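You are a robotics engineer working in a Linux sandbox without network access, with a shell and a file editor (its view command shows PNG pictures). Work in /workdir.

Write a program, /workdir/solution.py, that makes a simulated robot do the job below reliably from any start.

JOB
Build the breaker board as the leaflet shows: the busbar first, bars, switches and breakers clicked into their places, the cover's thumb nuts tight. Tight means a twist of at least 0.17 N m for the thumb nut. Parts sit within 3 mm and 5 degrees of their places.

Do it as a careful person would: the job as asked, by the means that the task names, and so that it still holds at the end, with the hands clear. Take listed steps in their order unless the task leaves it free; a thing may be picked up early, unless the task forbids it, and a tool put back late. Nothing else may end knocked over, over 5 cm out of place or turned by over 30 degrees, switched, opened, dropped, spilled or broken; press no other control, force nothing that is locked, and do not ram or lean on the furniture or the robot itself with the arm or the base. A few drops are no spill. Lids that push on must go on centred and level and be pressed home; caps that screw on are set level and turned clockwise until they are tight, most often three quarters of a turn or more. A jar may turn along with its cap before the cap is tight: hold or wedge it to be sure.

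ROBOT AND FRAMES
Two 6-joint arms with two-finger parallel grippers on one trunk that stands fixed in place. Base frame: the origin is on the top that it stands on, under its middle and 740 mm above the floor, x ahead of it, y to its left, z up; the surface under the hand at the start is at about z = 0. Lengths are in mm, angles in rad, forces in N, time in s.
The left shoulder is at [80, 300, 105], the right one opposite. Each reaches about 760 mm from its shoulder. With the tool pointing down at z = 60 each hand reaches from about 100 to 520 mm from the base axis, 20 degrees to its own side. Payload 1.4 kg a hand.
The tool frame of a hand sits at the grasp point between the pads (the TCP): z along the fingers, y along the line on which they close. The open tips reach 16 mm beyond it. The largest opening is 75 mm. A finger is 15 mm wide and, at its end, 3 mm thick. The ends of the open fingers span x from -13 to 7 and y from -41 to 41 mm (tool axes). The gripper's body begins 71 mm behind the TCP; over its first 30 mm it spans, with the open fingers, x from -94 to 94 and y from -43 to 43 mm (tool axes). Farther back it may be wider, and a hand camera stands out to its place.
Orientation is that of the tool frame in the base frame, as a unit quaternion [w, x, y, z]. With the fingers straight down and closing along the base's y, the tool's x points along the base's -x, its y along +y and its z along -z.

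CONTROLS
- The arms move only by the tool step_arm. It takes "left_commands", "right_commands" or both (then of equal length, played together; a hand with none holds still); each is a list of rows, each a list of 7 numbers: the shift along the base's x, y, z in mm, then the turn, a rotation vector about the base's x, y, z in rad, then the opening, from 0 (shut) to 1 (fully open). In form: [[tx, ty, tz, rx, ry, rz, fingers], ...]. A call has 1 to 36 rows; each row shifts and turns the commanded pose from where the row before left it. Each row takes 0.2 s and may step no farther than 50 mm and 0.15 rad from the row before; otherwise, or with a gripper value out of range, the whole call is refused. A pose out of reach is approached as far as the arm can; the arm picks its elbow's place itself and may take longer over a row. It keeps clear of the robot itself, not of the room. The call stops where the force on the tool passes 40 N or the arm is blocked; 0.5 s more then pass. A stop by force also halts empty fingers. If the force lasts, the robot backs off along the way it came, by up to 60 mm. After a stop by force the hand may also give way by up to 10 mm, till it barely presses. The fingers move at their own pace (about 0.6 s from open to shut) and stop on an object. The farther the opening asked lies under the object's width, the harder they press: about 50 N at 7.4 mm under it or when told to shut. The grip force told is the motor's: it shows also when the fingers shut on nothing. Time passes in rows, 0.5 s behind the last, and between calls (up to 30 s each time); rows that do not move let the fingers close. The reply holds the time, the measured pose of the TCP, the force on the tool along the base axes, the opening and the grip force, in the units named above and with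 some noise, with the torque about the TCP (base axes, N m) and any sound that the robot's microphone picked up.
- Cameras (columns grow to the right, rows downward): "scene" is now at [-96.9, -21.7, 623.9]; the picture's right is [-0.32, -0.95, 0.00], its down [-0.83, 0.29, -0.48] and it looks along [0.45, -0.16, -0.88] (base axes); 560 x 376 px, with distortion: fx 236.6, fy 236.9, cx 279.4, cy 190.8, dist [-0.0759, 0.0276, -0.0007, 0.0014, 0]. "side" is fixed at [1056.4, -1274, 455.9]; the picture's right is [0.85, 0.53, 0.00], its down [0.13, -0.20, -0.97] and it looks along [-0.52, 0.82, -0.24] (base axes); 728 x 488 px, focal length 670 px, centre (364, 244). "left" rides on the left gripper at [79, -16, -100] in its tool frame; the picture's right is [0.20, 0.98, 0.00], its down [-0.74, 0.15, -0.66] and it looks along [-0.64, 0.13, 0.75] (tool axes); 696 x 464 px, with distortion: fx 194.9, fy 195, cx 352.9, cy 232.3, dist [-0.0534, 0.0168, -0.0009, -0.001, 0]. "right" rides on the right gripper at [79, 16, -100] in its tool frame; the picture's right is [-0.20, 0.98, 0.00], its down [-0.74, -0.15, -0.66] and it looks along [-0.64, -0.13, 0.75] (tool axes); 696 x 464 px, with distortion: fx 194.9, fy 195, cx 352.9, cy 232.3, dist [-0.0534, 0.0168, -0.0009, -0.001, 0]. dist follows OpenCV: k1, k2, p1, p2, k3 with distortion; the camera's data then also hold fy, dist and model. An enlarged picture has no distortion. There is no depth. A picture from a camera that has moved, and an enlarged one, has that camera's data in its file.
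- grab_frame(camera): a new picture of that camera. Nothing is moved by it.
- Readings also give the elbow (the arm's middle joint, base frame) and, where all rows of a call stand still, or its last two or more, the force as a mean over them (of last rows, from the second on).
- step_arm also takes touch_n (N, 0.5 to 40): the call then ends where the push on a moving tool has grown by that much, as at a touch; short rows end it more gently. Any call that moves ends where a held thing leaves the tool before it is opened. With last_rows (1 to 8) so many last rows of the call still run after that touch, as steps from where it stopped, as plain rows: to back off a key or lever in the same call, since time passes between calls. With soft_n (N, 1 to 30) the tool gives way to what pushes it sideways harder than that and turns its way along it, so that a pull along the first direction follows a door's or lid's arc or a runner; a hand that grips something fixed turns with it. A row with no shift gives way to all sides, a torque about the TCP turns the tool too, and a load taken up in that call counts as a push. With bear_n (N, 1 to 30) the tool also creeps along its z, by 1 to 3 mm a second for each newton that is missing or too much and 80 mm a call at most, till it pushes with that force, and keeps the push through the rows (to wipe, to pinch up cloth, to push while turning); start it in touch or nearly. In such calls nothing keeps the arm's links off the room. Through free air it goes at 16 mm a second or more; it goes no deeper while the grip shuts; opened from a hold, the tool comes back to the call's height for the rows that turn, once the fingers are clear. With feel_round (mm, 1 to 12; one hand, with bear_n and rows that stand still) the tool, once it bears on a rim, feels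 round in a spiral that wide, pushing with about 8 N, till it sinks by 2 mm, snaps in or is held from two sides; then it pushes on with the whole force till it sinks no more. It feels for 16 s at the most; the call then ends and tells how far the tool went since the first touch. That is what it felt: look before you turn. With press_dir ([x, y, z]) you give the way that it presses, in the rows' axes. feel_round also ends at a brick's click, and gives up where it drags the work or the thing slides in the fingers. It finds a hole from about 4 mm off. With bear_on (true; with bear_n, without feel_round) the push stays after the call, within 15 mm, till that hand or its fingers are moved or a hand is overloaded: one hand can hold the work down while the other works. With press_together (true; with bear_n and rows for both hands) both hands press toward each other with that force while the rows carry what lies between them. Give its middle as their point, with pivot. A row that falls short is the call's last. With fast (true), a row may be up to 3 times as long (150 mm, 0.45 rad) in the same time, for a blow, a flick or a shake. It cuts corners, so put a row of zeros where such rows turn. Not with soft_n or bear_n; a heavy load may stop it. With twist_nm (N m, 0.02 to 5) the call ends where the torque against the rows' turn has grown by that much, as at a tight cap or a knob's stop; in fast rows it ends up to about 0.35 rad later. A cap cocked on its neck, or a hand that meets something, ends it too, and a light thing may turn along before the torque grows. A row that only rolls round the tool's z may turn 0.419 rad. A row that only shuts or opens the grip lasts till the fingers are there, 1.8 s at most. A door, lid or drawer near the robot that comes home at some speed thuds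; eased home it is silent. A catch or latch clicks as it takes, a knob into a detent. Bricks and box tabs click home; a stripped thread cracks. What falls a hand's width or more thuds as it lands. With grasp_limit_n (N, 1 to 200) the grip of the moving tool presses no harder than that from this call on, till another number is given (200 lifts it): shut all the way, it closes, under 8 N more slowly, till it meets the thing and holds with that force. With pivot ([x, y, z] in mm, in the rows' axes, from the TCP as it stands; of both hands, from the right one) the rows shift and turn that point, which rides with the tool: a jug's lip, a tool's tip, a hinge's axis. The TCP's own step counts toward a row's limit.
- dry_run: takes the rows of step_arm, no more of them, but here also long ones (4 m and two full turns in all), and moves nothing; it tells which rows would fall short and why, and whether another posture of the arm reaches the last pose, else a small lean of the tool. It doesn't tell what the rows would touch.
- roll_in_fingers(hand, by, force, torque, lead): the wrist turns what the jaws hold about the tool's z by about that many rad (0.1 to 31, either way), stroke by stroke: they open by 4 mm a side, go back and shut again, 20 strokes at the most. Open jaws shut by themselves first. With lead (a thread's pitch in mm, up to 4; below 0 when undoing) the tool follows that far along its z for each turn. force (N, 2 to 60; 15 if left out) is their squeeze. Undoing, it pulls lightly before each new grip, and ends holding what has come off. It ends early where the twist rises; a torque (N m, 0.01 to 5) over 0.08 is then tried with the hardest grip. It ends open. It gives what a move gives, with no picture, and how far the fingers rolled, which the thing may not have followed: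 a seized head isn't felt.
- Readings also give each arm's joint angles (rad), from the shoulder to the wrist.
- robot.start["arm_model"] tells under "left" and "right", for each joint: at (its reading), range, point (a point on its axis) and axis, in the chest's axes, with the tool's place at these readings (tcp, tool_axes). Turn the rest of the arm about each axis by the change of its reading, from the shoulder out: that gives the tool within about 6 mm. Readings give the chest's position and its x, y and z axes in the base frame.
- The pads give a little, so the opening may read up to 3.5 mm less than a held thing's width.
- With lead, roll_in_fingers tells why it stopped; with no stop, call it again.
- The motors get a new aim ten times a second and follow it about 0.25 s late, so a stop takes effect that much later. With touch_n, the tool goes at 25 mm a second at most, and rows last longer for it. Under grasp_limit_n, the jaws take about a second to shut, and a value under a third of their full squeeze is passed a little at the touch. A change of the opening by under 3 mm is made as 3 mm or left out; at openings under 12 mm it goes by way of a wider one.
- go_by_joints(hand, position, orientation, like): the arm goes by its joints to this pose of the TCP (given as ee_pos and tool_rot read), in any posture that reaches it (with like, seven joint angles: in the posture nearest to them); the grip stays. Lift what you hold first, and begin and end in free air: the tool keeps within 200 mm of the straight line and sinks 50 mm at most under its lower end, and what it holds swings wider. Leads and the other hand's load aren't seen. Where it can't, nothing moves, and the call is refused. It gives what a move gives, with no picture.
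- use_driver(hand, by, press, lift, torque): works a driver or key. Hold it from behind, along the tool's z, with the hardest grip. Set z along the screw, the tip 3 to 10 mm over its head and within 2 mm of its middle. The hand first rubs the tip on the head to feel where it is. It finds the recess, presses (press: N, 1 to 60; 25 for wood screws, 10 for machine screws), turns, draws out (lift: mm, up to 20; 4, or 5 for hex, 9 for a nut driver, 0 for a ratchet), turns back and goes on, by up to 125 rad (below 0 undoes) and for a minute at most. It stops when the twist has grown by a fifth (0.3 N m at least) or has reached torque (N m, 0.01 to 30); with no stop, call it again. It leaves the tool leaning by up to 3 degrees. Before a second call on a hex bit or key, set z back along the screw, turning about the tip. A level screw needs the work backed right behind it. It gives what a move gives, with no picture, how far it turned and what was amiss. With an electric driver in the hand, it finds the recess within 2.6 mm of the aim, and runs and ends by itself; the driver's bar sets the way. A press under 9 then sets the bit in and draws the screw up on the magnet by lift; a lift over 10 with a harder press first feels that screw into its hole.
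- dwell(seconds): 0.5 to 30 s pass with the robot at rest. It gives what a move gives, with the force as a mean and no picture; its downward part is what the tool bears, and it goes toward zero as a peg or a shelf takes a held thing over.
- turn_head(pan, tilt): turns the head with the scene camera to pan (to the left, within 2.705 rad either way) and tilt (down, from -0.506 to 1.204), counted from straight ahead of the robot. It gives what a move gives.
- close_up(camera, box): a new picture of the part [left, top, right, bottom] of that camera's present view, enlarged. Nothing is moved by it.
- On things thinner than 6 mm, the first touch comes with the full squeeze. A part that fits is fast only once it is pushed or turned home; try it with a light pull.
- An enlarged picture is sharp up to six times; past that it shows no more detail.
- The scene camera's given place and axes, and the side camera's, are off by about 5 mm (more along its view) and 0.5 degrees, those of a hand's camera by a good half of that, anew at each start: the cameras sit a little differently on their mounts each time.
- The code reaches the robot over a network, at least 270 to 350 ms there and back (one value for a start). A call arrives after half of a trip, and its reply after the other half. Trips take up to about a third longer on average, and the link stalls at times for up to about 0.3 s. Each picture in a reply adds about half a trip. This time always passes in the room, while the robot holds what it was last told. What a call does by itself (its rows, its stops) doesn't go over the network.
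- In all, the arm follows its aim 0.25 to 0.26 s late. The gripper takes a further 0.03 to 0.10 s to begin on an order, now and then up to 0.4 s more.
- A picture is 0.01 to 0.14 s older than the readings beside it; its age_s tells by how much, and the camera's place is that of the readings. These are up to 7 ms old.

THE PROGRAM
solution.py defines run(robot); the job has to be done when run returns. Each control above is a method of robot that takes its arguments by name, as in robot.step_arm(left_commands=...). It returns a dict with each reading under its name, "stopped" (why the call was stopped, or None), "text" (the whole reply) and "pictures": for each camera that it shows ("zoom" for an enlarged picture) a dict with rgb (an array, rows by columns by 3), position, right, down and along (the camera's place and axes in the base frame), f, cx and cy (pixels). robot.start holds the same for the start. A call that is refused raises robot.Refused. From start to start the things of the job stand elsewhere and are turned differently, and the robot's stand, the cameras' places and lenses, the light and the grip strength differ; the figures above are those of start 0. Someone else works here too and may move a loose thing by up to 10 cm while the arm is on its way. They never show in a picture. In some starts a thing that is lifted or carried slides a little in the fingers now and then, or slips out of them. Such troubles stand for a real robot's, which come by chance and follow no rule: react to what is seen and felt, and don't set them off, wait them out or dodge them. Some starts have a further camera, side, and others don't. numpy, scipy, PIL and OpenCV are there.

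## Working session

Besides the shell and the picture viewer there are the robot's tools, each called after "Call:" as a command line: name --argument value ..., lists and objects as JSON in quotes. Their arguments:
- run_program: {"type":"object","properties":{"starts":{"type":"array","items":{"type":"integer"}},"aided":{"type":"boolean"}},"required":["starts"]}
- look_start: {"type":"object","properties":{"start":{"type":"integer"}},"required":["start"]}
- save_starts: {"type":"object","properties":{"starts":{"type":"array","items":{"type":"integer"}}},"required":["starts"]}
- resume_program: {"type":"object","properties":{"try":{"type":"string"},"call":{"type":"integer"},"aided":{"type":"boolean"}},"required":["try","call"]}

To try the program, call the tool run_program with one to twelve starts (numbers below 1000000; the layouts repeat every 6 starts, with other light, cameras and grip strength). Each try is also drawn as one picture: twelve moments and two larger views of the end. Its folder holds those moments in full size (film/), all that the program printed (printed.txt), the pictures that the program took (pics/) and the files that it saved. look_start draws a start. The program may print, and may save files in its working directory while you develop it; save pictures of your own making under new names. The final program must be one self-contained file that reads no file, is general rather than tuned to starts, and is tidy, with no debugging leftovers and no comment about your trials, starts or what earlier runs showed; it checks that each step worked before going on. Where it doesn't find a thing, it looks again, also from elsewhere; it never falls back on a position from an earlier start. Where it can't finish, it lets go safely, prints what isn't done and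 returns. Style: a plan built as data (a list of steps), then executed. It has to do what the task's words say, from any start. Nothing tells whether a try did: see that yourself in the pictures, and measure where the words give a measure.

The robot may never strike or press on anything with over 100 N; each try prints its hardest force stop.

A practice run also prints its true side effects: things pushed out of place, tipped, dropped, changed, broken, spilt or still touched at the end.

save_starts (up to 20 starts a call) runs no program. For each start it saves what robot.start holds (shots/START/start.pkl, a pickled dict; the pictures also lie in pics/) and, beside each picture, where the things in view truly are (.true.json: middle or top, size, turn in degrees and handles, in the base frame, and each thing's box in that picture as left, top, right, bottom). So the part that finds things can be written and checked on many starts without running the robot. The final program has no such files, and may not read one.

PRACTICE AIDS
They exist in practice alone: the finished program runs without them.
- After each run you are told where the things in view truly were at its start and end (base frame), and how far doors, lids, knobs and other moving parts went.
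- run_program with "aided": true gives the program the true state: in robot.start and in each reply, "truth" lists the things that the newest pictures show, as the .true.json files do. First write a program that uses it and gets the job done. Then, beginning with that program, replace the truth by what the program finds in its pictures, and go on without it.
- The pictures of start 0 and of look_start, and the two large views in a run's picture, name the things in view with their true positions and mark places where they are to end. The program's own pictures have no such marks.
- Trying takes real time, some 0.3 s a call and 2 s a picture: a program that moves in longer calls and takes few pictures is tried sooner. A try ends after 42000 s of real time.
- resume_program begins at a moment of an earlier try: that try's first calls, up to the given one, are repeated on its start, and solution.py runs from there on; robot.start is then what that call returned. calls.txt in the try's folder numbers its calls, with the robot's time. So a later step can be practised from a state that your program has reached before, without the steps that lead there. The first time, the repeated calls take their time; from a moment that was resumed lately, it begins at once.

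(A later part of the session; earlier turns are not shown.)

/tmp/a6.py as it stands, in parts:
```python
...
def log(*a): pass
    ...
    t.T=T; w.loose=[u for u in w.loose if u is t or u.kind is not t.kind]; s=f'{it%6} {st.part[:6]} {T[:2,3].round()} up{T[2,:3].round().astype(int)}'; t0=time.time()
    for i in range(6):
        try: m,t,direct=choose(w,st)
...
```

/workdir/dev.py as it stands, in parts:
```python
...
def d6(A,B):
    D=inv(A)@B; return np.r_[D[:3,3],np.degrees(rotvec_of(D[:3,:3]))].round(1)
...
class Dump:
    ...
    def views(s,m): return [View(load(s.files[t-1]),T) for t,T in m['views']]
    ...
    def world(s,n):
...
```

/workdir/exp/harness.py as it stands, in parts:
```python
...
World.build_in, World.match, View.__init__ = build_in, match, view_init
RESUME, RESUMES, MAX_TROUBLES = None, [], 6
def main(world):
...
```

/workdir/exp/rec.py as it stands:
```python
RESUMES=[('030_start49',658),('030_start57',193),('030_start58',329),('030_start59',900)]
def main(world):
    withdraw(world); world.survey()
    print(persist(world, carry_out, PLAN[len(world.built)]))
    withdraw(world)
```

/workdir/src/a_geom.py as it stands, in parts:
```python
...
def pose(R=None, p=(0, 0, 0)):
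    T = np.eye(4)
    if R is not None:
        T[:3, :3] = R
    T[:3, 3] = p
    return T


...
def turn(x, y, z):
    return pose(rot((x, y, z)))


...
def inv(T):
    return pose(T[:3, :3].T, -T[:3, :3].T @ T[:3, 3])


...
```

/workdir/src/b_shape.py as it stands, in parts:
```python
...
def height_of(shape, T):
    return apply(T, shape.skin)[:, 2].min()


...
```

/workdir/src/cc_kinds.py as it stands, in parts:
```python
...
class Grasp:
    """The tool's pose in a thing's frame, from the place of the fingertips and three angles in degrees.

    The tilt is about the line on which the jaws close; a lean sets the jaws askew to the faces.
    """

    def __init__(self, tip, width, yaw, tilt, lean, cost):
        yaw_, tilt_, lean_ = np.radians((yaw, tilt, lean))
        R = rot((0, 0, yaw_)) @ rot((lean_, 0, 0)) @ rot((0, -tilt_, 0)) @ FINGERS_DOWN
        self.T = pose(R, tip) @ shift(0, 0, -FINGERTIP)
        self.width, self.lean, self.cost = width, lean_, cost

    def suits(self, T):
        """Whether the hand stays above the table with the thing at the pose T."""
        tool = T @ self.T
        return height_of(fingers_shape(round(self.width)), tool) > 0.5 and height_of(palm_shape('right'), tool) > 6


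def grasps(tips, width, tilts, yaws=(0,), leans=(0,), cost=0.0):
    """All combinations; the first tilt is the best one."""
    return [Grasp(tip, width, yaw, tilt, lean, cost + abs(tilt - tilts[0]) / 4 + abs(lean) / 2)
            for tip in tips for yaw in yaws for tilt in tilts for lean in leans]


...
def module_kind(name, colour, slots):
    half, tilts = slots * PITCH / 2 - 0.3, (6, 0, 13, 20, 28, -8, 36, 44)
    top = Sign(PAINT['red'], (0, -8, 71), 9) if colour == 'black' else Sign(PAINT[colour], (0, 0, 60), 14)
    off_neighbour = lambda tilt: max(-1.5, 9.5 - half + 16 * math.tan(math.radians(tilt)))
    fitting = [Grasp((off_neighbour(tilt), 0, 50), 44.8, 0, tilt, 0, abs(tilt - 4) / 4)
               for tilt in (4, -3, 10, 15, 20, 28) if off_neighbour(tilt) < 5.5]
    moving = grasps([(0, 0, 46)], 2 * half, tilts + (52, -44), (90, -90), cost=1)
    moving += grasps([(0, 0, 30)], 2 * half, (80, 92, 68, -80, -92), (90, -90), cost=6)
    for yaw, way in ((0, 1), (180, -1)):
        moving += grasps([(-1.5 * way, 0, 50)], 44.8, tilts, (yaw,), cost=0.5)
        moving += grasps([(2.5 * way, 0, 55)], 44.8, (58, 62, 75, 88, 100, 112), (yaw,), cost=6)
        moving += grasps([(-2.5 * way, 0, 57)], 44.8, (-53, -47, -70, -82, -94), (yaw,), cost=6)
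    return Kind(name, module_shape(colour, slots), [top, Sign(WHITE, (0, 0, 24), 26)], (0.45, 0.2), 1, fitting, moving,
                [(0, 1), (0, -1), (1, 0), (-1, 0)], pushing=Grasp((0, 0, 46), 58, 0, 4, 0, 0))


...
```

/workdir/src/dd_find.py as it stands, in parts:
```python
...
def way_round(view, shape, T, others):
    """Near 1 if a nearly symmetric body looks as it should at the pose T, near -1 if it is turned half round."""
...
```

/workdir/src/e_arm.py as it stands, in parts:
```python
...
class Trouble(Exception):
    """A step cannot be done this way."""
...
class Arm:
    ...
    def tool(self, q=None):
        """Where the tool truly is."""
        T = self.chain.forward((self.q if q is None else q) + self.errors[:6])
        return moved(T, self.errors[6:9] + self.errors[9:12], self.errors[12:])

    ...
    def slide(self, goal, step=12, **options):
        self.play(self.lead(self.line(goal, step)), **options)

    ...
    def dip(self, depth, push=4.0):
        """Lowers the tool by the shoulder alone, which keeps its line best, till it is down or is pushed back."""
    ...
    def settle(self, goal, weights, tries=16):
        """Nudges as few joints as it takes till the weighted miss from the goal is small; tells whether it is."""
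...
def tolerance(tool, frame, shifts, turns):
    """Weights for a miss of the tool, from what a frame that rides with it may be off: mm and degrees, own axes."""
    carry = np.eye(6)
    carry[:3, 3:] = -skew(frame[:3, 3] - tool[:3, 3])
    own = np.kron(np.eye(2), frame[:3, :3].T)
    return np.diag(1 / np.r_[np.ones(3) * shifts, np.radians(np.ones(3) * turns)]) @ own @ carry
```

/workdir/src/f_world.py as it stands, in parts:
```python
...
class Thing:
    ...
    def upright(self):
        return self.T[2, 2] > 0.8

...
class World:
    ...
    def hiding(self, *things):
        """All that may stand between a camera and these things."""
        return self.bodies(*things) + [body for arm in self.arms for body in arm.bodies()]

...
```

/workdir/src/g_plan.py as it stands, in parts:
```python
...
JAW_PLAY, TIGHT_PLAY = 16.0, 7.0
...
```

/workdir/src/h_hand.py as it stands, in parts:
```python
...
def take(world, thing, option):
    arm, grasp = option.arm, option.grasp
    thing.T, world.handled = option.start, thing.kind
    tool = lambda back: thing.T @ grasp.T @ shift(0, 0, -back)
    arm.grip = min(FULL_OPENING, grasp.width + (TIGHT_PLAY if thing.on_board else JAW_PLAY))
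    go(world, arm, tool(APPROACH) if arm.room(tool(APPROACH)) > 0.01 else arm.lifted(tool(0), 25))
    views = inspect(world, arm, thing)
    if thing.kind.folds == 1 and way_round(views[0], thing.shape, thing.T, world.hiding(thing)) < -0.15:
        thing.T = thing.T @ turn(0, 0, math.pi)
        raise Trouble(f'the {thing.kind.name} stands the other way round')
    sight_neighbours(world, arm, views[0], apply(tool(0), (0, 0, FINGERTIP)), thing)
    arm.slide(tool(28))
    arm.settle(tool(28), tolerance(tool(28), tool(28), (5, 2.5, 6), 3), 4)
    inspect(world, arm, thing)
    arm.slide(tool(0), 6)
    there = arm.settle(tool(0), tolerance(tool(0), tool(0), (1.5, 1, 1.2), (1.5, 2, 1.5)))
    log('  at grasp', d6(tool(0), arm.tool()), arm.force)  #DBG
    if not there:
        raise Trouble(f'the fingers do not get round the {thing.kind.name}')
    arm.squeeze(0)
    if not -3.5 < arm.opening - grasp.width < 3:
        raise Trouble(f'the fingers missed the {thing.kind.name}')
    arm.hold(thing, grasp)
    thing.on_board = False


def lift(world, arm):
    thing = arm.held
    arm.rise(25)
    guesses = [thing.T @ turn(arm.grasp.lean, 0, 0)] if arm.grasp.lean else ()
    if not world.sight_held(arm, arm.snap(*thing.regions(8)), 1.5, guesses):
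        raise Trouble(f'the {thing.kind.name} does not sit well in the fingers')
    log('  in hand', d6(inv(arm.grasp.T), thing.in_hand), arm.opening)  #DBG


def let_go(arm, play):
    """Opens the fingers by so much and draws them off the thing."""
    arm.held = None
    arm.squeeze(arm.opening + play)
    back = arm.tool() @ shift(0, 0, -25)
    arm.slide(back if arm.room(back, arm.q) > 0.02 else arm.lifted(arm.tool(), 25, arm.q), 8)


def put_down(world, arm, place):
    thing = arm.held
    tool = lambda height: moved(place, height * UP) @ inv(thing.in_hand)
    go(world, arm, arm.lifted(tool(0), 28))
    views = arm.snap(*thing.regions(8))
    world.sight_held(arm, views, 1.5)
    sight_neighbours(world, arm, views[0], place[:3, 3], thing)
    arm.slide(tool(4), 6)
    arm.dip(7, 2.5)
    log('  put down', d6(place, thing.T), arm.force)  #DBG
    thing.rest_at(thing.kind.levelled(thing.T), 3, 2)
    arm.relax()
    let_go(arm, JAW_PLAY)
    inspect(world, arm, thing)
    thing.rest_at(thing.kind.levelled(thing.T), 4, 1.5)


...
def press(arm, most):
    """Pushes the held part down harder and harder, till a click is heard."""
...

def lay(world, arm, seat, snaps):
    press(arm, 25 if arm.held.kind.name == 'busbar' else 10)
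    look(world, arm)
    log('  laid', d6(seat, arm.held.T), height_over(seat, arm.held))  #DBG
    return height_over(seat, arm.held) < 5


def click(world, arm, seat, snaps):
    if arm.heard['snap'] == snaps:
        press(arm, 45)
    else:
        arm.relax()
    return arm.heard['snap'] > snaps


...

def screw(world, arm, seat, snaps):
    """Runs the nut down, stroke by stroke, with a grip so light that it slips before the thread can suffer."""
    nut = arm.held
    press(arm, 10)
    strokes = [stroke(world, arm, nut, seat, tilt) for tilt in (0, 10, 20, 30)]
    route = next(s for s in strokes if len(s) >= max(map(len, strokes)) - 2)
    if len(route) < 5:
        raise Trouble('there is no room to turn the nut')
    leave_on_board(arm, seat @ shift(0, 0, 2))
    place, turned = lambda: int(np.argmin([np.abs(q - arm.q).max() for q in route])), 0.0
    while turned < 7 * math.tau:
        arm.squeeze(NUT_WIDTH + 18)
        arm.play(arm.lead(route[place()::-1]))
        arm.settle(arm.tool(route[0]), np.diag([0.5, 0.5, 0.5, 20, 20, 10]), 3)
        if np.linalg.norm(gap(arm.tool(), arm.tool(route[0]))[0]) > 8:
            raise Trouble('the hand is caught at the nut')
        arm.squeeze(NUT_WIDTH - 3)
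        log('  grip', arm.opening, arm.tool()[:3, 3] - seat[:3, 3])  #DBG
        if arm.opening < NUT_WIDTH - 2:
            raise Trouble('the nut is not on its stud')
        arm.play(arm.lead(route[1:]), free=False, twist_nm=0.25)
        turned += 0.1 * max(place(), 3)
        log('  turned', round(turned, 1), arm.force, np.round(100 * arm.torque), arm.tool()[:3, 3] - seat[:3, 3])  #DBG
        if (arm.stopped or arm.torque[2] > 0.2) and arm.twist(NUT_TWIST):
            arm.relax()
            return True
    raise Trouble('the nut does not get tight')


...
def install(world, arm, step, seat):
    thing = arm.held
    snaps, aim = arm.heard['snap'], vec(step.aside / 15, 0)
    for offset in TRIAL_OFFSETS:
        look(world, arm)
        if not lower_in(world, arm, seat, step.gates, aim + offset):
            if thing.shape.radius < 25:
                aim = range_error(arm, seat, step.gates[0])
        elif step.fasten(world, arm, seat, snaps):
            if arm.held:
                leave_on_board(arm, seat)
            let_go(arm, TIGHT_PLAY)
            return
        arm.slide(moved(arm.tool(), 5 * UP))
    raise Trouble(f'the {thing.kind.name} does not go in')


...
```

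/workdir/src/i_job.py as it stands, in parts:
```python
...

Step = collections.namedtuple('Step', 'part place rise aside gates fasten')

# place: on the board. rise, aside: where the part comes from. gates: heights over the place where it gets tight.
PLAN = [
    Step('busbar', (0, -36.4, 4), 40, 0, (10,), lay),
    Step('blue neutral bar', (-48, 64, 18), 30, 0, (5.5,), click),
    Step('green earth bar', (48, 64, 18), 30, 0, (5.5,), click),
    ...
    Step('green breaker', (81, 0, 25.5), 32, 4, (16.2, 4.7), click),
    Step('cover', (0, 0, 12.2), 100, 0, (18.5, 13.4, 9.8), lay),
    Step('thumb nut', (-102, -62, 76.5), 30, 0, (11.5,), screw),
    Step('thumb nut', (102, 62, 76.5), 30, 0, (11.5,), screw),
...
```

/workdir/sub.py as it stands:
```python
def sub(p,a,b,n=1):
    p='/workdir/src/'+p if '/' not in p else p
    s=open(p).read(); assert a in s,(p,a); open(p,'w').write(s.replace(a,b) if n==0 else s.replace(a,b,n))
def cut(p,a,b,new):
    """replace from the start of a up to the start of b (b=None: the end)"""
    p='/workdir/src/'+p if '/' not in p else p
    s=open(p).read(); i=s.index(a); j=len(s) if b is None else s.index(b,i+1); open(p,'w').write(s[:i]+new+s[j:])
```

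```bash
cd /workdir && python3 - <<'E'
from sub import *
sub('h_hand.py',"""    log('  in hand', d6(inv(arm.grasp.T), thing.in_hand), arm.opening)  #DBG
""","""    log('  in hand', d6(inv(arm.grasp.T), thing.in_hand), arm.opening)  #DBG
    if height_of(thing.shape, thing.T) < 8 and np.linalg.norm((thing.in_hand @ arm.grasp.T)[:3, 3]) > 14:
        let_go(arm, JAW_PLAY)
        raise Trouble(f'the {thing.kind.name} has not come up with the fingers')
""")
sub('h_hand.py',"""def lay(world, arm, seat, snaps):
    press(arm, 25 if arm.held.kind.name == 'busbar' else 10)
""","""def lay(world, arm, seat, force, snaps):
    press(arm, force)
""")
sub('h_hand.py',"""def click(world, arm, seat, snaps):
    if arm.heard['snap'] == snaps:
        press(arm, 45)""","""def click(world, arm, seat, force, snaps):
    if arm.heard['snap'] == snaps:
        press(arm, force)""")
sub('h_hand.py',"def screw(world, arm, seat, snaps):","def screw(world, arm, seat, force, snaps):")
sub('h_hand.py',"    nut = arm.held\n    press(arm, 10)","    nut = arm.held\n    press(arm, force)")
sub('h_hand.py',"step.fasten(world, arm, seat, snaps)","step.fasten(world, arm, seat, step.force, snaps)")
sub('i_job.py',"'part place rise aside gates fasten'","'part place rise aside gates fasten force'")
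sub('i_job.py',"(10,), lay)","(10,), lay, 25)")
sub('i_job.py',", click),",", click, 45),",0)
sub('i_job.py',"9.8), lay)","9.8), lay, 10)")
sub('i_job.py',", screw),",", screw, 10),",0)
sub('i_job.py',"gets tight.\n","gets tight.\n# force: how hard it is pressed down at the most, in N.\n")
E
./mk exp/rec.py; (python3 /tmp/a6.py 1 18 > o1.txt 2>&1 &) ; python3 /tmp/a6.py 2 18 > o2.txt 2>&1; sleep 30; cat o1.txt o2.txt
```

```text
0 yellow [130.  52.] up[-1  0  0] | l15 U35 | r1 1s
1 orange [ 192. -194.] up[-1  0  0] | r18 L197 | r9 U65 | r0 7s
2 blue b [192.   1.] up[-1  0  0] | r12 U102 | r0 4s
3 blue b [150. 102.] up[-1  0  0] | r17 U160 | r3 3s
4 green  [193. 130.] up[1 0 0] | r15 U3 | l4 U67 | r3 5s
5 black  [359. 207.] up[0 1 0] | l13 L175 | l16 U224 | r0 8s
0 blue b [ 66. -99.] up[ 0 -1  0] | r13 U36 | r2 1s
1 blue b [253.  42.] up[1 0 0] | r12 L33 | l9 U20 | r0 2s
2 blue b [186. 157.] up[1 0 0] | l14 U122 | r0 2s
3 yellow [382.  98.] up[0 1 0] | r24 U305 | r2 3s
4 blue b [  88. -147.] up[-1  0  0] | l11 U108 | r2 3s
5 yellow [ 69. 107.] up[0 1 0] | l1 U141 | r24 U190 | r2 3s
0 orange [ 266. -272.] up[0 1 0] | r12 L110 | r17 U218 | r0 5s
1 yellow [ 54. 162.] up[-1  0  0] | l22 L41 | l14 U186 | r0 9s
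2 yellow [416.  -3.] up[0 1 0] | r15 U137 | r0 1s
3 blue b [ 47. 101.] up[0 1 0] | l50 L43 | r21 U217 | r3 4s
4 red br [122.  -5.] up[1 0 0] | r28 L174 | l17 U37 | r1 18s
5 green  [197.  92.] up[1 0 0] | l9 U24 | r3 0s
0 blue b [165. 158.] up[-1  0  0] | l11 U91 | r2 1s
1 red br [  64. -115.] up[-1  0  0] | l19 L232 | l14 U20 | l2 U30 | r0 13s
2 yellow [ 14. 103.] up[-1  0  0] | r0 U13 FAIL 1s
3 blue b [243.  16.] up[ 0 -1  0] | r21 U148 | r3 4s
4 green  [202. 178.] up[-1  0  0] | r11 U110 | r3 2s
5 red br [101.  -3.] up[1 0 0] | l21 L200 | l13 U237 | r2 10s
0 blue b [193. 147.] up[-1  0  0] | l0 U38 FAIL 1s
1 blue b [269. -18.] up[-1  0  0] | r16 U122 | r0 4s
2 blue b [249. 112.] up[-1  0  0] | l10 U78 | r0 1s
3 blue b [146. 103.] up[1 0 0] | l18 L141 | l8 U13 | r3 7s
4 orange [ 172. -158.] up[-1  0  0] | l15 L12 | l19 U37 | l9 23s
5 yellow [50. 89.] up[-1  0  0] | l14 U205 | r2 3s
0 red br [186. -68.] up[0 1 0] | r11 L34 | l18 U97 | r0 5s
1 yellow [113. 107.] up[1 0 0] | l1 U123 | l23 L19 | l13 U152 | r0 6s
2 orange [ 171. -181.] up[ 0 -1  0] | r49 L78 | r17 U81 | r0 3s
3 yellow [467.  62.] up[0 1 0] | r25 U352 | r2 3s
4 yellow [107.  40.] up[1 0 0] | l20 L150 | l8 U23 | r2 10s
5 yellow [ 20. 128.] up[-1  0  0] | l14 U251 | r2 3s
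```

```bash
cd /workdir && sed -e 's/^    for i in range(6):/    if it not in eval(sys.argv[3]): continue\n    print([(u.kind.name[:5],u.T[:2,3].round().tolist()) for u in w.loose]); hs=[h for h in (taking(w,t,t.T,Option(g.cost,a,g,None,None)) for g in t.kind.moving for a in w.arms) if h]; print(s,np.degrees(yaw_of(T@inv(rest))),len(hs),[(h.arm.side,round(h.cost),h.grasp.suits(np.eye(4))) for h in hs])\n    for i in range(6):/' /tmp/a6.py > /tmp/a7.py; python3 /tmp/a7.py 2 18 "(2,6)"
```

```text
[('cover', [651.0, -329.0]), ('yello', [14.0, 103.0]), ('blue ', [148.0, -22.0]), ('blue ', [277.0, 185.0]), ('green', [351.0, 99.0]), ('thumb', [343.0, -313.0]), ('thumb', [280.0, -248.0])]
2 yellow [ 14. 103.] up[-1  0  0] 60.185540461036496 0 []
2 yellow [ 14. 103.] up[-1  0  0] | r0 U13 FAIL 1s
[('cover', [663.0, -298.0]), ('blue ', [193.0, 147.0]), ('green', [334.0, 54.0]), ('thumb', [368.0, -279.0]), ('thumb', [301.0, -275.0])]
0 blue b [193. 147.] up[-1  0  0] 135.97306180672896 0 []
0 blue b [193. 147.] up[-1  0  0] | l0 U38 FAIL 1s
```

```bash
cd /workdir && python3 - <<'E'
from sub import *
sub('cc_kinds.py',"""    The tilt is about the line on which the jaws close; a lean sets the jaws askew to the faces.
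    \"\"\"

    def __init__(self, tip, width, yaw, tilt, lean, cost):""","""    The tilt is about the line on which the jaws close; a lean sets the jaws askew to the faces.
    All are given for the thing turned as in 'lying'.
    \"\"\"

    def __init__(self, tip, width, yaw, tilt, lean, cost, lying=np.eye(4)):""")
sub('cc_kinds.py',"self.T = pose(R, tip) @ shift","self.T = inv(lying) @ pose(R, tip) @ shift")
sub('cc_kinds.py',"leans=(0,), cost=0.0):","leans=(0,), cost=0.0, lying=np.eye(4)):")
sub('cc_kinds.py',"+ abs(lean) / 2)","+ abs(lean) / 2, lying)")
sub('cc_kinds.py',"""(yaw,), cost=6)
    return Kind""","""(yaw,), cost=6)
        for side in (1, -1):
            moving += grasps([(23 * side, 31 * way, -2.5)], 46, (4, 14, 26, 38), (90 * way,), cost=8,
                             lying=turn(0, side * math.pi / 2, 0))
    return Kind""")
E
./mk exp/rec.py;  python3 /tmp/a7.py 2 18 "(2,6)" | grep -v cover;  (python3 /tmp/a6.py 3 36 > o1.txt 2>&1 &) ; python3 /tmp/a6.py 4 36 > o2.txt 2>&1; sleep 40; cat o1.txt o2.txt | wc -l; cat o1.txt o2.txt | awk -F'|' 'NF>4 || /FAIL/'
```

```text
2 yellow [ 14. 103.] up[-1  0  0] 60.185540461036496 7 [('left', 8, np.False_), ('left', 10, np.False_), ('left', 14, np.False_), ('left', 8, np.False_), ('left', 10, np.False_), ('left', 14, np.False_), ('left', 18, np.False_)]
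2 yellow [ 14. 103.] up[-1  0  0] | l13 L127 | r15 U264 | r0 10s
0 blue b [193. 147.] up[-1  0  0] 135.97306180672896 7 [('left', 8, np.False_), ('left', 10, np.False_), ('left', 14, np.False_), ('left', 16, np.False_), ('left', 8, np.False_), ('left', 10, np.False_), ('left', 14, np.False_)]
0 blue b [193. 147.] up[-1  0  0] | l10 L32 | l11 U69 | r2 2s
67
5 black  [446. 142.] up[1 0 0] | l17 L94 | l16 L74 | l14 U219 | r1 57s
```

Call:
resume_program --try "030_start49" --call 658 --aided true

```text
start 49: the program ran to its end; ended at 1452 s after 256 calls; force stops 0; side effects: none; picture: runs/037_start49/film.png
truly, at the start (base frame, mm): comb busbar middle [339.0, -476.0, 10.0], turned -59.0 degrees; breaker board cover middle [636.0, -340.0, 41.0], turned -42.0 degrees; blue neutral bar middle [468.0, -399.0, 10.0], turned -45.0 degrees; green earth bar middle [534.0, -513.0, 10.0], turned -39.0 degrees; black main switch middle [251.0, 72.0, 37.0], turned -30.0 degrees; orange safety switch middle [128.0, -158.0, 37.0], turned -37.0 degrees; red breaker middle [36.0, -86.0, 37.0], turned -53.0 degrees; yellow breaker middle [200.0, -57.0, 37.0], turned -27.0 degrees; yellow breaker middle [59.0, 113.0, 37.0], turned -73.0 degrees; blue breaker middle [240.0, -100.0, 37.0], turned -28.0 degrees; blue breaker middle [111.0, -2.0, 37.0], turned -29.0 degrees; green breaker middle [184.0, 124.0, 37.0], turned -67.0 degrees; thumb nut middle [266.0, -270.0, 9.0], turned -37.0 degrees; thumb nut middle [320.0, -323.0, 9.0], turned -39.0 degrees; torch middle [262.0, 375.0, 22.0], turned -25.0 degrees; leaflet middle [648.0, -26.0, 133.0], turned -46.0 degrees
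truly, at the end (base frame, mm): comb busbar middle [349.0, -218.0, 14.0], turned -45.0 degrees; breaker board cover middle [636.0, -340.0, 41.0], turned -42.0 degrees; blue neutral bar middle [386.0, -112.0, 28.0], turned -45.0 degrees; green earth bar middle [454.0, -180.0, 28.0], turned -45.0 degrees; black main switch middle [324.0, -140.0, 62.0], turned -45.0 degrees; orange safety switch middle [349.0, -165.0, 62.0], turned -45.0 degrees; red breaker middle [368.0, -185.0, 62.0], turned -45.0 degrees; yellow breaker middle [381.0, -197.0, 62.0], turned -45.0 degrees; yellow breaker middle [394.0, -210.0, 62.0], turned -45.0 degrees; blue breaker middle [419.0, -235.0, 62.0], turned -45.0 degrees; blue breaker middle [407.0, -223.0, 62.0], turned -45.0 degrees; green breaker middle [432.0, -248.0, 62.0], turned -45.0 degrees; thumb nut middle [266.0, -270.0, 9.0], turned -37.0 degrees; thumb nut middle [320.0, -323.0, 9.0], turned -39.0 degrees; torch middle [262.0, 375.0, 22.0], turned -25.0 degrees; leaflet middle [648.0, -26.0, 133.0], turned -46.0 degrees
[681] TROUBLE the fingers do not get round the green breaker
[801] TROUBLE the green breaker is not where it was
None
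calls 914 pics 106 sim 1451s real 579s cpu 95s built 11
```

Call:
resume_program --try "030_start58" --call 329 --aided true

```text
start 58: the program crashed; ended at 508 s after 0 calls; force stops 0; side effects: sb safety1 is still touched; picture: runs/038_start58/film.png
truly, at the start (base frame, mm): comb busbar middle [410.0, -455.0, 10.0], turned -76.0 degrees; breaker board cover middle [675.0, -326.0, 41.0], turned -45.0 degrees; blue neutral bar middle [496.0, -322.0, 10.0], turned -52.0 degrees; green earth bar middle [567.0, -396.0, 10.0], turned -73.0 degrees; black main switch middle [302.0, 95.0, 37.0], turned -63.0 degrees; orange safety switch middle [176.0, -131.0, 37.0], turned -34.0 degrees; red breaker middle [117.0, 18.0, 37.0], turned -65.0 degrees; yellow breaker middle [347.0, 23.0, 37.0], turned -73.0 degrees; yellow breaker middle [67.0, 110.0, 37.0], turned -11.0 degrees; blue breaker middle [97.0, -111.0, 37.0], turned -46.0 degrees; blue breaker middle [166.0, -4.0, 37.0], turned -43.0 degrees; green breaker middle [213.0, 140.0, 37.0], turned -41.0 degrees; thumb nut middle [275.0, -78.0, 9.0], turned -57.0 degrees; thumb nut middle [297.0, -233.0, 9.0], turned -47.0 degrees; torch middle [297.0, 410.0, 22.0], turned -25.0 degrees; leaflet middle [700.0, -44.0, 133.0], turned -47.0 degrees
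truly, at the end (base frame, mm): comb busbar middle [384.0, -182.0, 14.0], turned -45.0 degrees; breaker board cover middle [675.0, -326.0, 41.0], turned -45.0 degrees; blue neutral bar middle [421.0, -76.0, 28.0], turned -45.0 degrees; green earth bar middle [489.0, -144.0, 28.0], turned -45.0 degrees; black main switch middle [359.0, -105.0, 62.0], turned -45.0 degrees; orange safety switch middle [393.0, -138.0, 90.0], turned -45.0 degrees; red breaker middle [117.0, 18.0, 37.0], turned -65.0 degrees; yellow breaker middle [347.0, 23.0, 37.0], turned -73.0 degrees; yellow breaker middle [67.0, 110.0, 37.0], turned -11.0 degrees; blue breaker middle [97.0, -111.0, 37.0], turned -46.0 degrees; blue breaker middle [166.0, -4.0, 37.0], turned -43.0 degrees; green breaker middle [213.0, 140.0, 37.0], turned -41.0 degrees; thumb nut middle [275.0, -78.0, 9.0], turned -57.0 degrees; thumb nut middle [297.0, -233.0, 9.0], turned -47.0 degrees; torch middle [297.0, 410.0, 22.0], turned -25.0 degrees; leaflet middle [700.0, -44.0, 133.0], turned -47.0 degrees
Traceback (most recent call last):
  File "solution.py", line 2109, in run
    SPY.w = w = World(SPY, [step.part for step in PLAN])
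                ~~~~~^^^^^^^^^^^^^^^^^^^^^^^^^^^^^^^^^^^
  File "solution.py", line 1200, in __init__
    self.arms = [Arm(robot, side) for side in ('right', 'left')]
                 ~~~^^^^^^^^^^^^^
  File "solution.py", line 929, in __init__
    self.mount = inv(tool_reading(robot.start, side)) @ View(robot.start['pictures'][side]).told
                                                             ~~~~~~~~~~~~~~~~~~~~~~~^^^^^^
KeyError: 'right'
```

Call:
resume_program --try "030_start59" --call 900 --aided true

```text
start 59: the program ran to its end; ended at 1886 s after 237 calls; force stops 3, the hardest at 48 N; side effects: none; picture: runs/039_start59/film.png
truly, at the start (base frame, mm): comb busbar middle [472.0, -414.0, 10.0], turned -22.0 degrees; breaker board cover middle [673.0, -363.0, 41.0], turned -47.0 degrees; blue neutral bar middle [502.0, -354.0, 10.0], turned -45.0 degrees; green earth bar middle [596.0, -449.0, 10.0], turned -49.0 degrees; black main switch middle [388.0, 103.0, 37.0], turned -14.0 degrees; orange safety switch middle [193.0, -221.0, 37.0], turned -75.0 degrees; red breaker middle [133.0, 12.0, 37.0], turned -58.0 degrees; yellow breaker middle [257.0, -43.0, 37.0], turned -45.0 degrees; yellow breaker middle [49.0, 95.0, 37.0], turned -30.0 degrees; blue breaker middle [189.0, -6.0, 37.0], turned -47.0 degrees; blue breaker middle [135.0, 103.0, 37.0], turned -60.0 degrees; green breaker middle [243.0, 146.0, 37.0], turned -74.0 degrees; thumb nut middle [302.0, -237.0, 9.0], turned -45.0 degrees; thumb nut middle [323.0, -296.0, 9.0], turned -54.0 degrees; torch middle [297.0, 410.0, 22.0], turned -25.0 degrees; leaflet middle [739.0, -100.0, 133.0], turned -49.0 degrees
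truly, at the end (base frame, mm): comb busbar middle [384.0, -181.0, 14.0], turned -45.0 degrees; breaker board cover middle [673.0, -363.0, 41.0], turned -47.0 degrees; blue neutral bar middle [421.0, -76.0, 28.0], turned -45.0 degrees; green earth bar middle [489.0, -144.0, 28.0], turned -45.0 degrees; black main switch middle [359.0, -105.0, 62.0], turned -45.0 degrees; orange safety switch middle [385.0, -130.0, 62.0], turned -45.0 degrees; red breaker middle [404.0, -149.0, 62.0], turned -45.0 degrees; yellow breaker middle [416.0, -162.0, 62.0], turned -45.0 degrees; yellow breaker middle [429.0, -175.0, 62.0], turned -45.0 degrees; blue breaker middle [442.0, -187.0, 62.0], turned -45.0 degrees; blue breaker middle [455.0, -200.0, 62.0], turned -45.0 degrees; green breaker middle [467.0, -213.0, 62.0], turned -45.0 degrees; thumb nut middle [302.0, -237.0, 9.0], turned -45.0 degrees; thumb nut middle [323.0, -296.0, 9.0], turned -54.0 degrees; torch middle [297.0, 410.0, 22.0], turned -25.0 degrees
[923] TROUBLE the fingers do not get round the green breaker
[945] TROUBLE the fingers do not get round the green breaker
[993] TROUBLE the green breaker stands the other way round
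None
calls 1137 pics 102 sim 1886s real 563s cpu 129s built 11
```

```bash
cd /workdir && ./lg 037 49 658 830 'truth|find|match|press|lined|dipped'; echo; ./lg 039 59 900 1060 'truth|find|match|press|lined|dipped'; grep -n "TROUBLE" runs/030_start58/log.txt | head -3
```

```text
[660] travel right [228. -588. 121.] height 0 spare 0.0 margins [3. 22.] 
[673] STEP 10 green breaker t=1013 
[673] MOVE green breaker [232.6 164.9] left cost 10.3 tip [-3. -31. 23.] tilt 90 lean 0 w 46 [232.9 164.7] 
[673] travel left [205. 143. 67.] height 0 spare 1 margins [22 22] 
[681] at grasp [1.9 -3. -10.5 0.3 0.5 -0.2] [1. -0.8 26. ] 
[681] TROUBLE the fingers do not get round the green breaker 
[683] travel left [389. 225. 122.] height 0 spare 0.0 margins [11. 22.] 
[695] STEP 10 green breaker t=1064 
[695] MOVE green breaker [230.1 164.1] left cost 10.2 tip [-3. 31. 23.] tilt 90 lean 0 w 46 [214.7 166.7] 
[695] travel left [214. 195. 67.] height 0 spare 1 margins [22 22] 
[713] at grasp [-0.2 0.5 2.2 -0.3 0.2 -0.2] [-0.9 0.6 -0.2] 
[717] in hand [0.9 -1.3 0.6 -0.8 0. -0.5] 46.3 
[717] travel left [187. 140. 49.] height 230 spare 1 margins [22 22] 
[723] put down [0.6 -3. -2.3 0.4 -1.1 0.2] [-2.2 1.6 5. ] 
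[728] MOVE green breaker [218.2 170. ] right cost 13.7 tip [-2. 0. 57.] tilt 53 lean 0 w 45 [310. 10.] 
[728] travel left [390. 225. 122.] height 0 spare 0.0 margins [20. 22.] 
[729] travel right [232. 77. 55.] height 170 spare 1 margins [22 22] 
[757] at grasp [-0. 0.5 -0.3 -0.7 -0.9 0. ] [-1.1 -0.7 0.1] 
[770] in hand [0.9 -0.7 -1. -0.6 0.8 0.6] 44.5 
[770] travel right [302. 12. 96.] height 145 spare 1 margins [22 22] 
[787] put down [-10.1 1.8 3.2 2.1 4.8 0.2] [-0.6 -2.4 3.1] 
[801] surprise 111 
[801] TROUBLE the green breaker is not where it was 
[803] travel right [228. -588. 122.] height 170 spare 1 margins [22 22] 
[816] STEP 10 green breaker t=1281 
[816] MOVE green breaker [320.8 7.7] right cost 0.0 tip [2. 0. 50.] tilt 4 lean 0 w 45 direct 
[816] travel right [323. 7. 111.] height 145 spare 1 margins [22. 20.] 

[902] travel right [220. -602. 122.] height 230 spare 1.0 margins [-1. 22.] 
[915] STEP 10 green breaker t=1446 
[915] MOVE green breaker [234. 89.7] left cost 10.1 tip [3. -31. 23.] tilt 90 lean 0 w 46 [206.2 65.6] 
[915] travel left [233. 125. 67.] height 0 spare 1 margins [22 22] 
[923] at grasp [2.1 3.2 -10.9 1. 0.4 0.1] [0.1 2.5 22.4] 
[923] TROUBLE the fingers do not get round the green breaker 
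[925] travel left [398. 302. 115.] height 0 spare 0.0 margins [8. 22.] 
[937] STEP 10 green breaker t=1501 
[937] MOVE green breaker [234. 89.7] left cost 10.1 tip [3. 31. 23.] tilt 90 lean 0 w 46 [210.4 135.8] 
[937] travel left [199. 84. 67.] height 0 spare 1 margins [22 22] 
[945] at grasp [0.7 -1.3 -10.4 -0.3 0.7 0. ] [-1.5 -0.7 23.7] 
[945] TROUBLE the fingers do not get round the green breaker 
[947] travel left [398. 302. 113.] height 0 spare 0.0 margins [8. 22.] 
[959] STEP 10 green breaker t=1560 
[959] MOVE green breaker [233.9 89.7] left cost 12.4 tip [2. 0. 57.] tilt 70 lean 0 w 45 [206.2 65.6] 
[959] travel left [174. 139. 64.] height 0 spare 0.0 margins [22. 21.] 
[974] at grasp [-0.6 0.1 -0.8 0.1 -0. -0.1] [0.2 -1.6 -0.3] 
[978] in hand [1.8 0.9 0.1 0.9 -0.2 -0.3] 44.3 
[978] travel left [229. 124. 51.] height 70 spare 1.0 margins [19. 22.] 
[985] put down [2.2 2.3 1.1 0.1 -0.6 1.7] [-1.4 1. 2.5] 
[990] MOVE green breaker [204.5 68. ] left cost 10.2 tip [2. 0. 55.] tilt 58 lean 0 w 45 [190. 70.] 
[990] travel left [237. 149. 58.] height 70 spare 1.0 margins [15. 22.] 
[993] TROUBLE the green breaker stands the other way round 
[995] travel left [398. 302. 116.] height 0 spare 1 margins [22 22] 
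[1007] STEP 10 green breaker t=1654 
[1007] MOVE green breaker [206.9 67.3] left cost 10.6 tip [2. 0. 57.] tilt 53 lean 0 w 45 [280. 40.] 
[1007] travel left [241. 155. 55.] height 0 spare 1 margins [22 22] 
[1025] at grasp [0.8 -0.8 1.2 0.9 0.6 -0.6] [-1.4 0.9 -0.1] 
[1029] in hand [-1.5 -0.6 0.1 -0.6 0.6 -0.7] 44.3 
[1029] travel left [272. 35. 94.] height 120 spare 1 margins [22 22] 
[1035] put down [7.1 1. 3.5 1.6 -2.8 -1. ] [-0.6 1.9 3.4] 
[1040] MOVE green breaker [288.1 44.5] right cost 2.8 tip [5. 0. 50.] tilt 15 lean 0 w 45 direct 
[1040] travel left [397. 303. 113.] height 145 spare 1.0 margins [19. 22.] 
[1042] travel right [279. 40. 109.] height 145 spare 1 margins [22. 19.] 
276:[329] TROUBLE a part has slipped out of the fingers
291:[366] TROUBLE no orange safety switch is in sight
305:[399] TROUBLE no orange safety switch is in sight
```

```bash
cd /workdir && python3 - <<'E'
from sub import *
sub('cc_kinds.py',"31 * way","35 * way")
sub('h_hand.py',"    if thing.kind.folds == 1 and way_round(views[0], thing.shape, thing.T, world.hiding(thing)) < -0.15:","    one_way = thing.kind.folds == 1 and thing.upright()\n    if one_way and way_round(views[0], thing.shape, thing.T, world.hiding(thing)) < -0.15:")
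sub('h_hand.py',"    arm.slide(tool(4), 6)\n","    arm.slide(tool(6), 6)\n    arm.settle(tool(6), tolerance(tool(6), place, 5, 2.5), 4)\n")
sub('h_hand.py',"    arm.dip(7, 2.5)\n","    arm.dip(height_of(thing.shape, thing.T) + 3, 2.5)\n")
E
./lg 030 58 300 370 'truth|find|match'; sed -n 325,335p runs/030_start58/calls.txt | cut -c1-150; head -3 runs/033_start58/log.txt | cut -c1-150
```

```text
[300] press 10 [0.1 -0.6 5.3] [0. -0. 0.] 
[301] press 15 [0.1 -0.1 10.6] [-0. -0.1 -0. ] 
[302] press 20 [0.8 0.4 16.9] [-0. -0.1 0. ] 
[303] press 25 [0.4 0.2 21. ] [-0. -0.1 0. ] 
[304] ! step_arm None ['heard: snap'] 
[304] press 30 [0.8 1.1 25.3] [-0.5 0.3 -0. ] 
[309] seated black main switch [0.3 -0. -0.1 0.2 -0.1 -0.1] 
[309] STEP 4 orange safety switch t=474 
[309] MOVE orange safety switch [172.3 -134.7] right cost 0.0 tip [-2. 0. 50.] tilt 4 lean 0 w 45 direct 
[309] travel right [168. -132. 111.] height 0 spare -0.5 margins [12. 20.] 
[324] at grasp [-0.1 0.8 -2.4 -0.8 0.1 -0.1] [-0.8 0.1 -0.3] 
[328] in hand [0.3 -0.9 -2.2 -0.9 0. -0.4] 44.6 
[328] travel right [385. -140. 126.] height 200 spare 1 margins [22. 13.] 
[329] ! step_arm stopped in row 8 (right hand): the held thing left the tool; the commanded pose is now the measured one ['heard: thud', 'stopped in row 8 (right hand): t
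[329] TROUBLE a part has slipped out of the fingers 
[331] travel right [213. -607. 121.] height 260 spare 1.0 margins [3. 22.] 
[366] STEP 4 orange safety switch t=555 
[366] TROUBLE no orange safety switch is in sight 
325 498.2 s step_arm
326 500.1 s step_arm
327 500.4 s grab_frame
328 500.9 s close_up
329 504.2 s step_arm
330 505.9 s step_arm
331 507.8 s step_arm
332 516.0 s step_arm
333 519.4 s step_arm
334 520.8 s turn_head
335 521.1 s grab_frame
[331]    travel right [ 213. -607.  121.] height 260 spare 1.0 margins [ 3. 22.]
```

```bash
cd /workdir && sed -i 's/MAX_TROUBLES = None, \[\], 6/MAX_TROUBLES = None, [], 12/' exp/harness.py && ./mk
```

```text
(no output)
```

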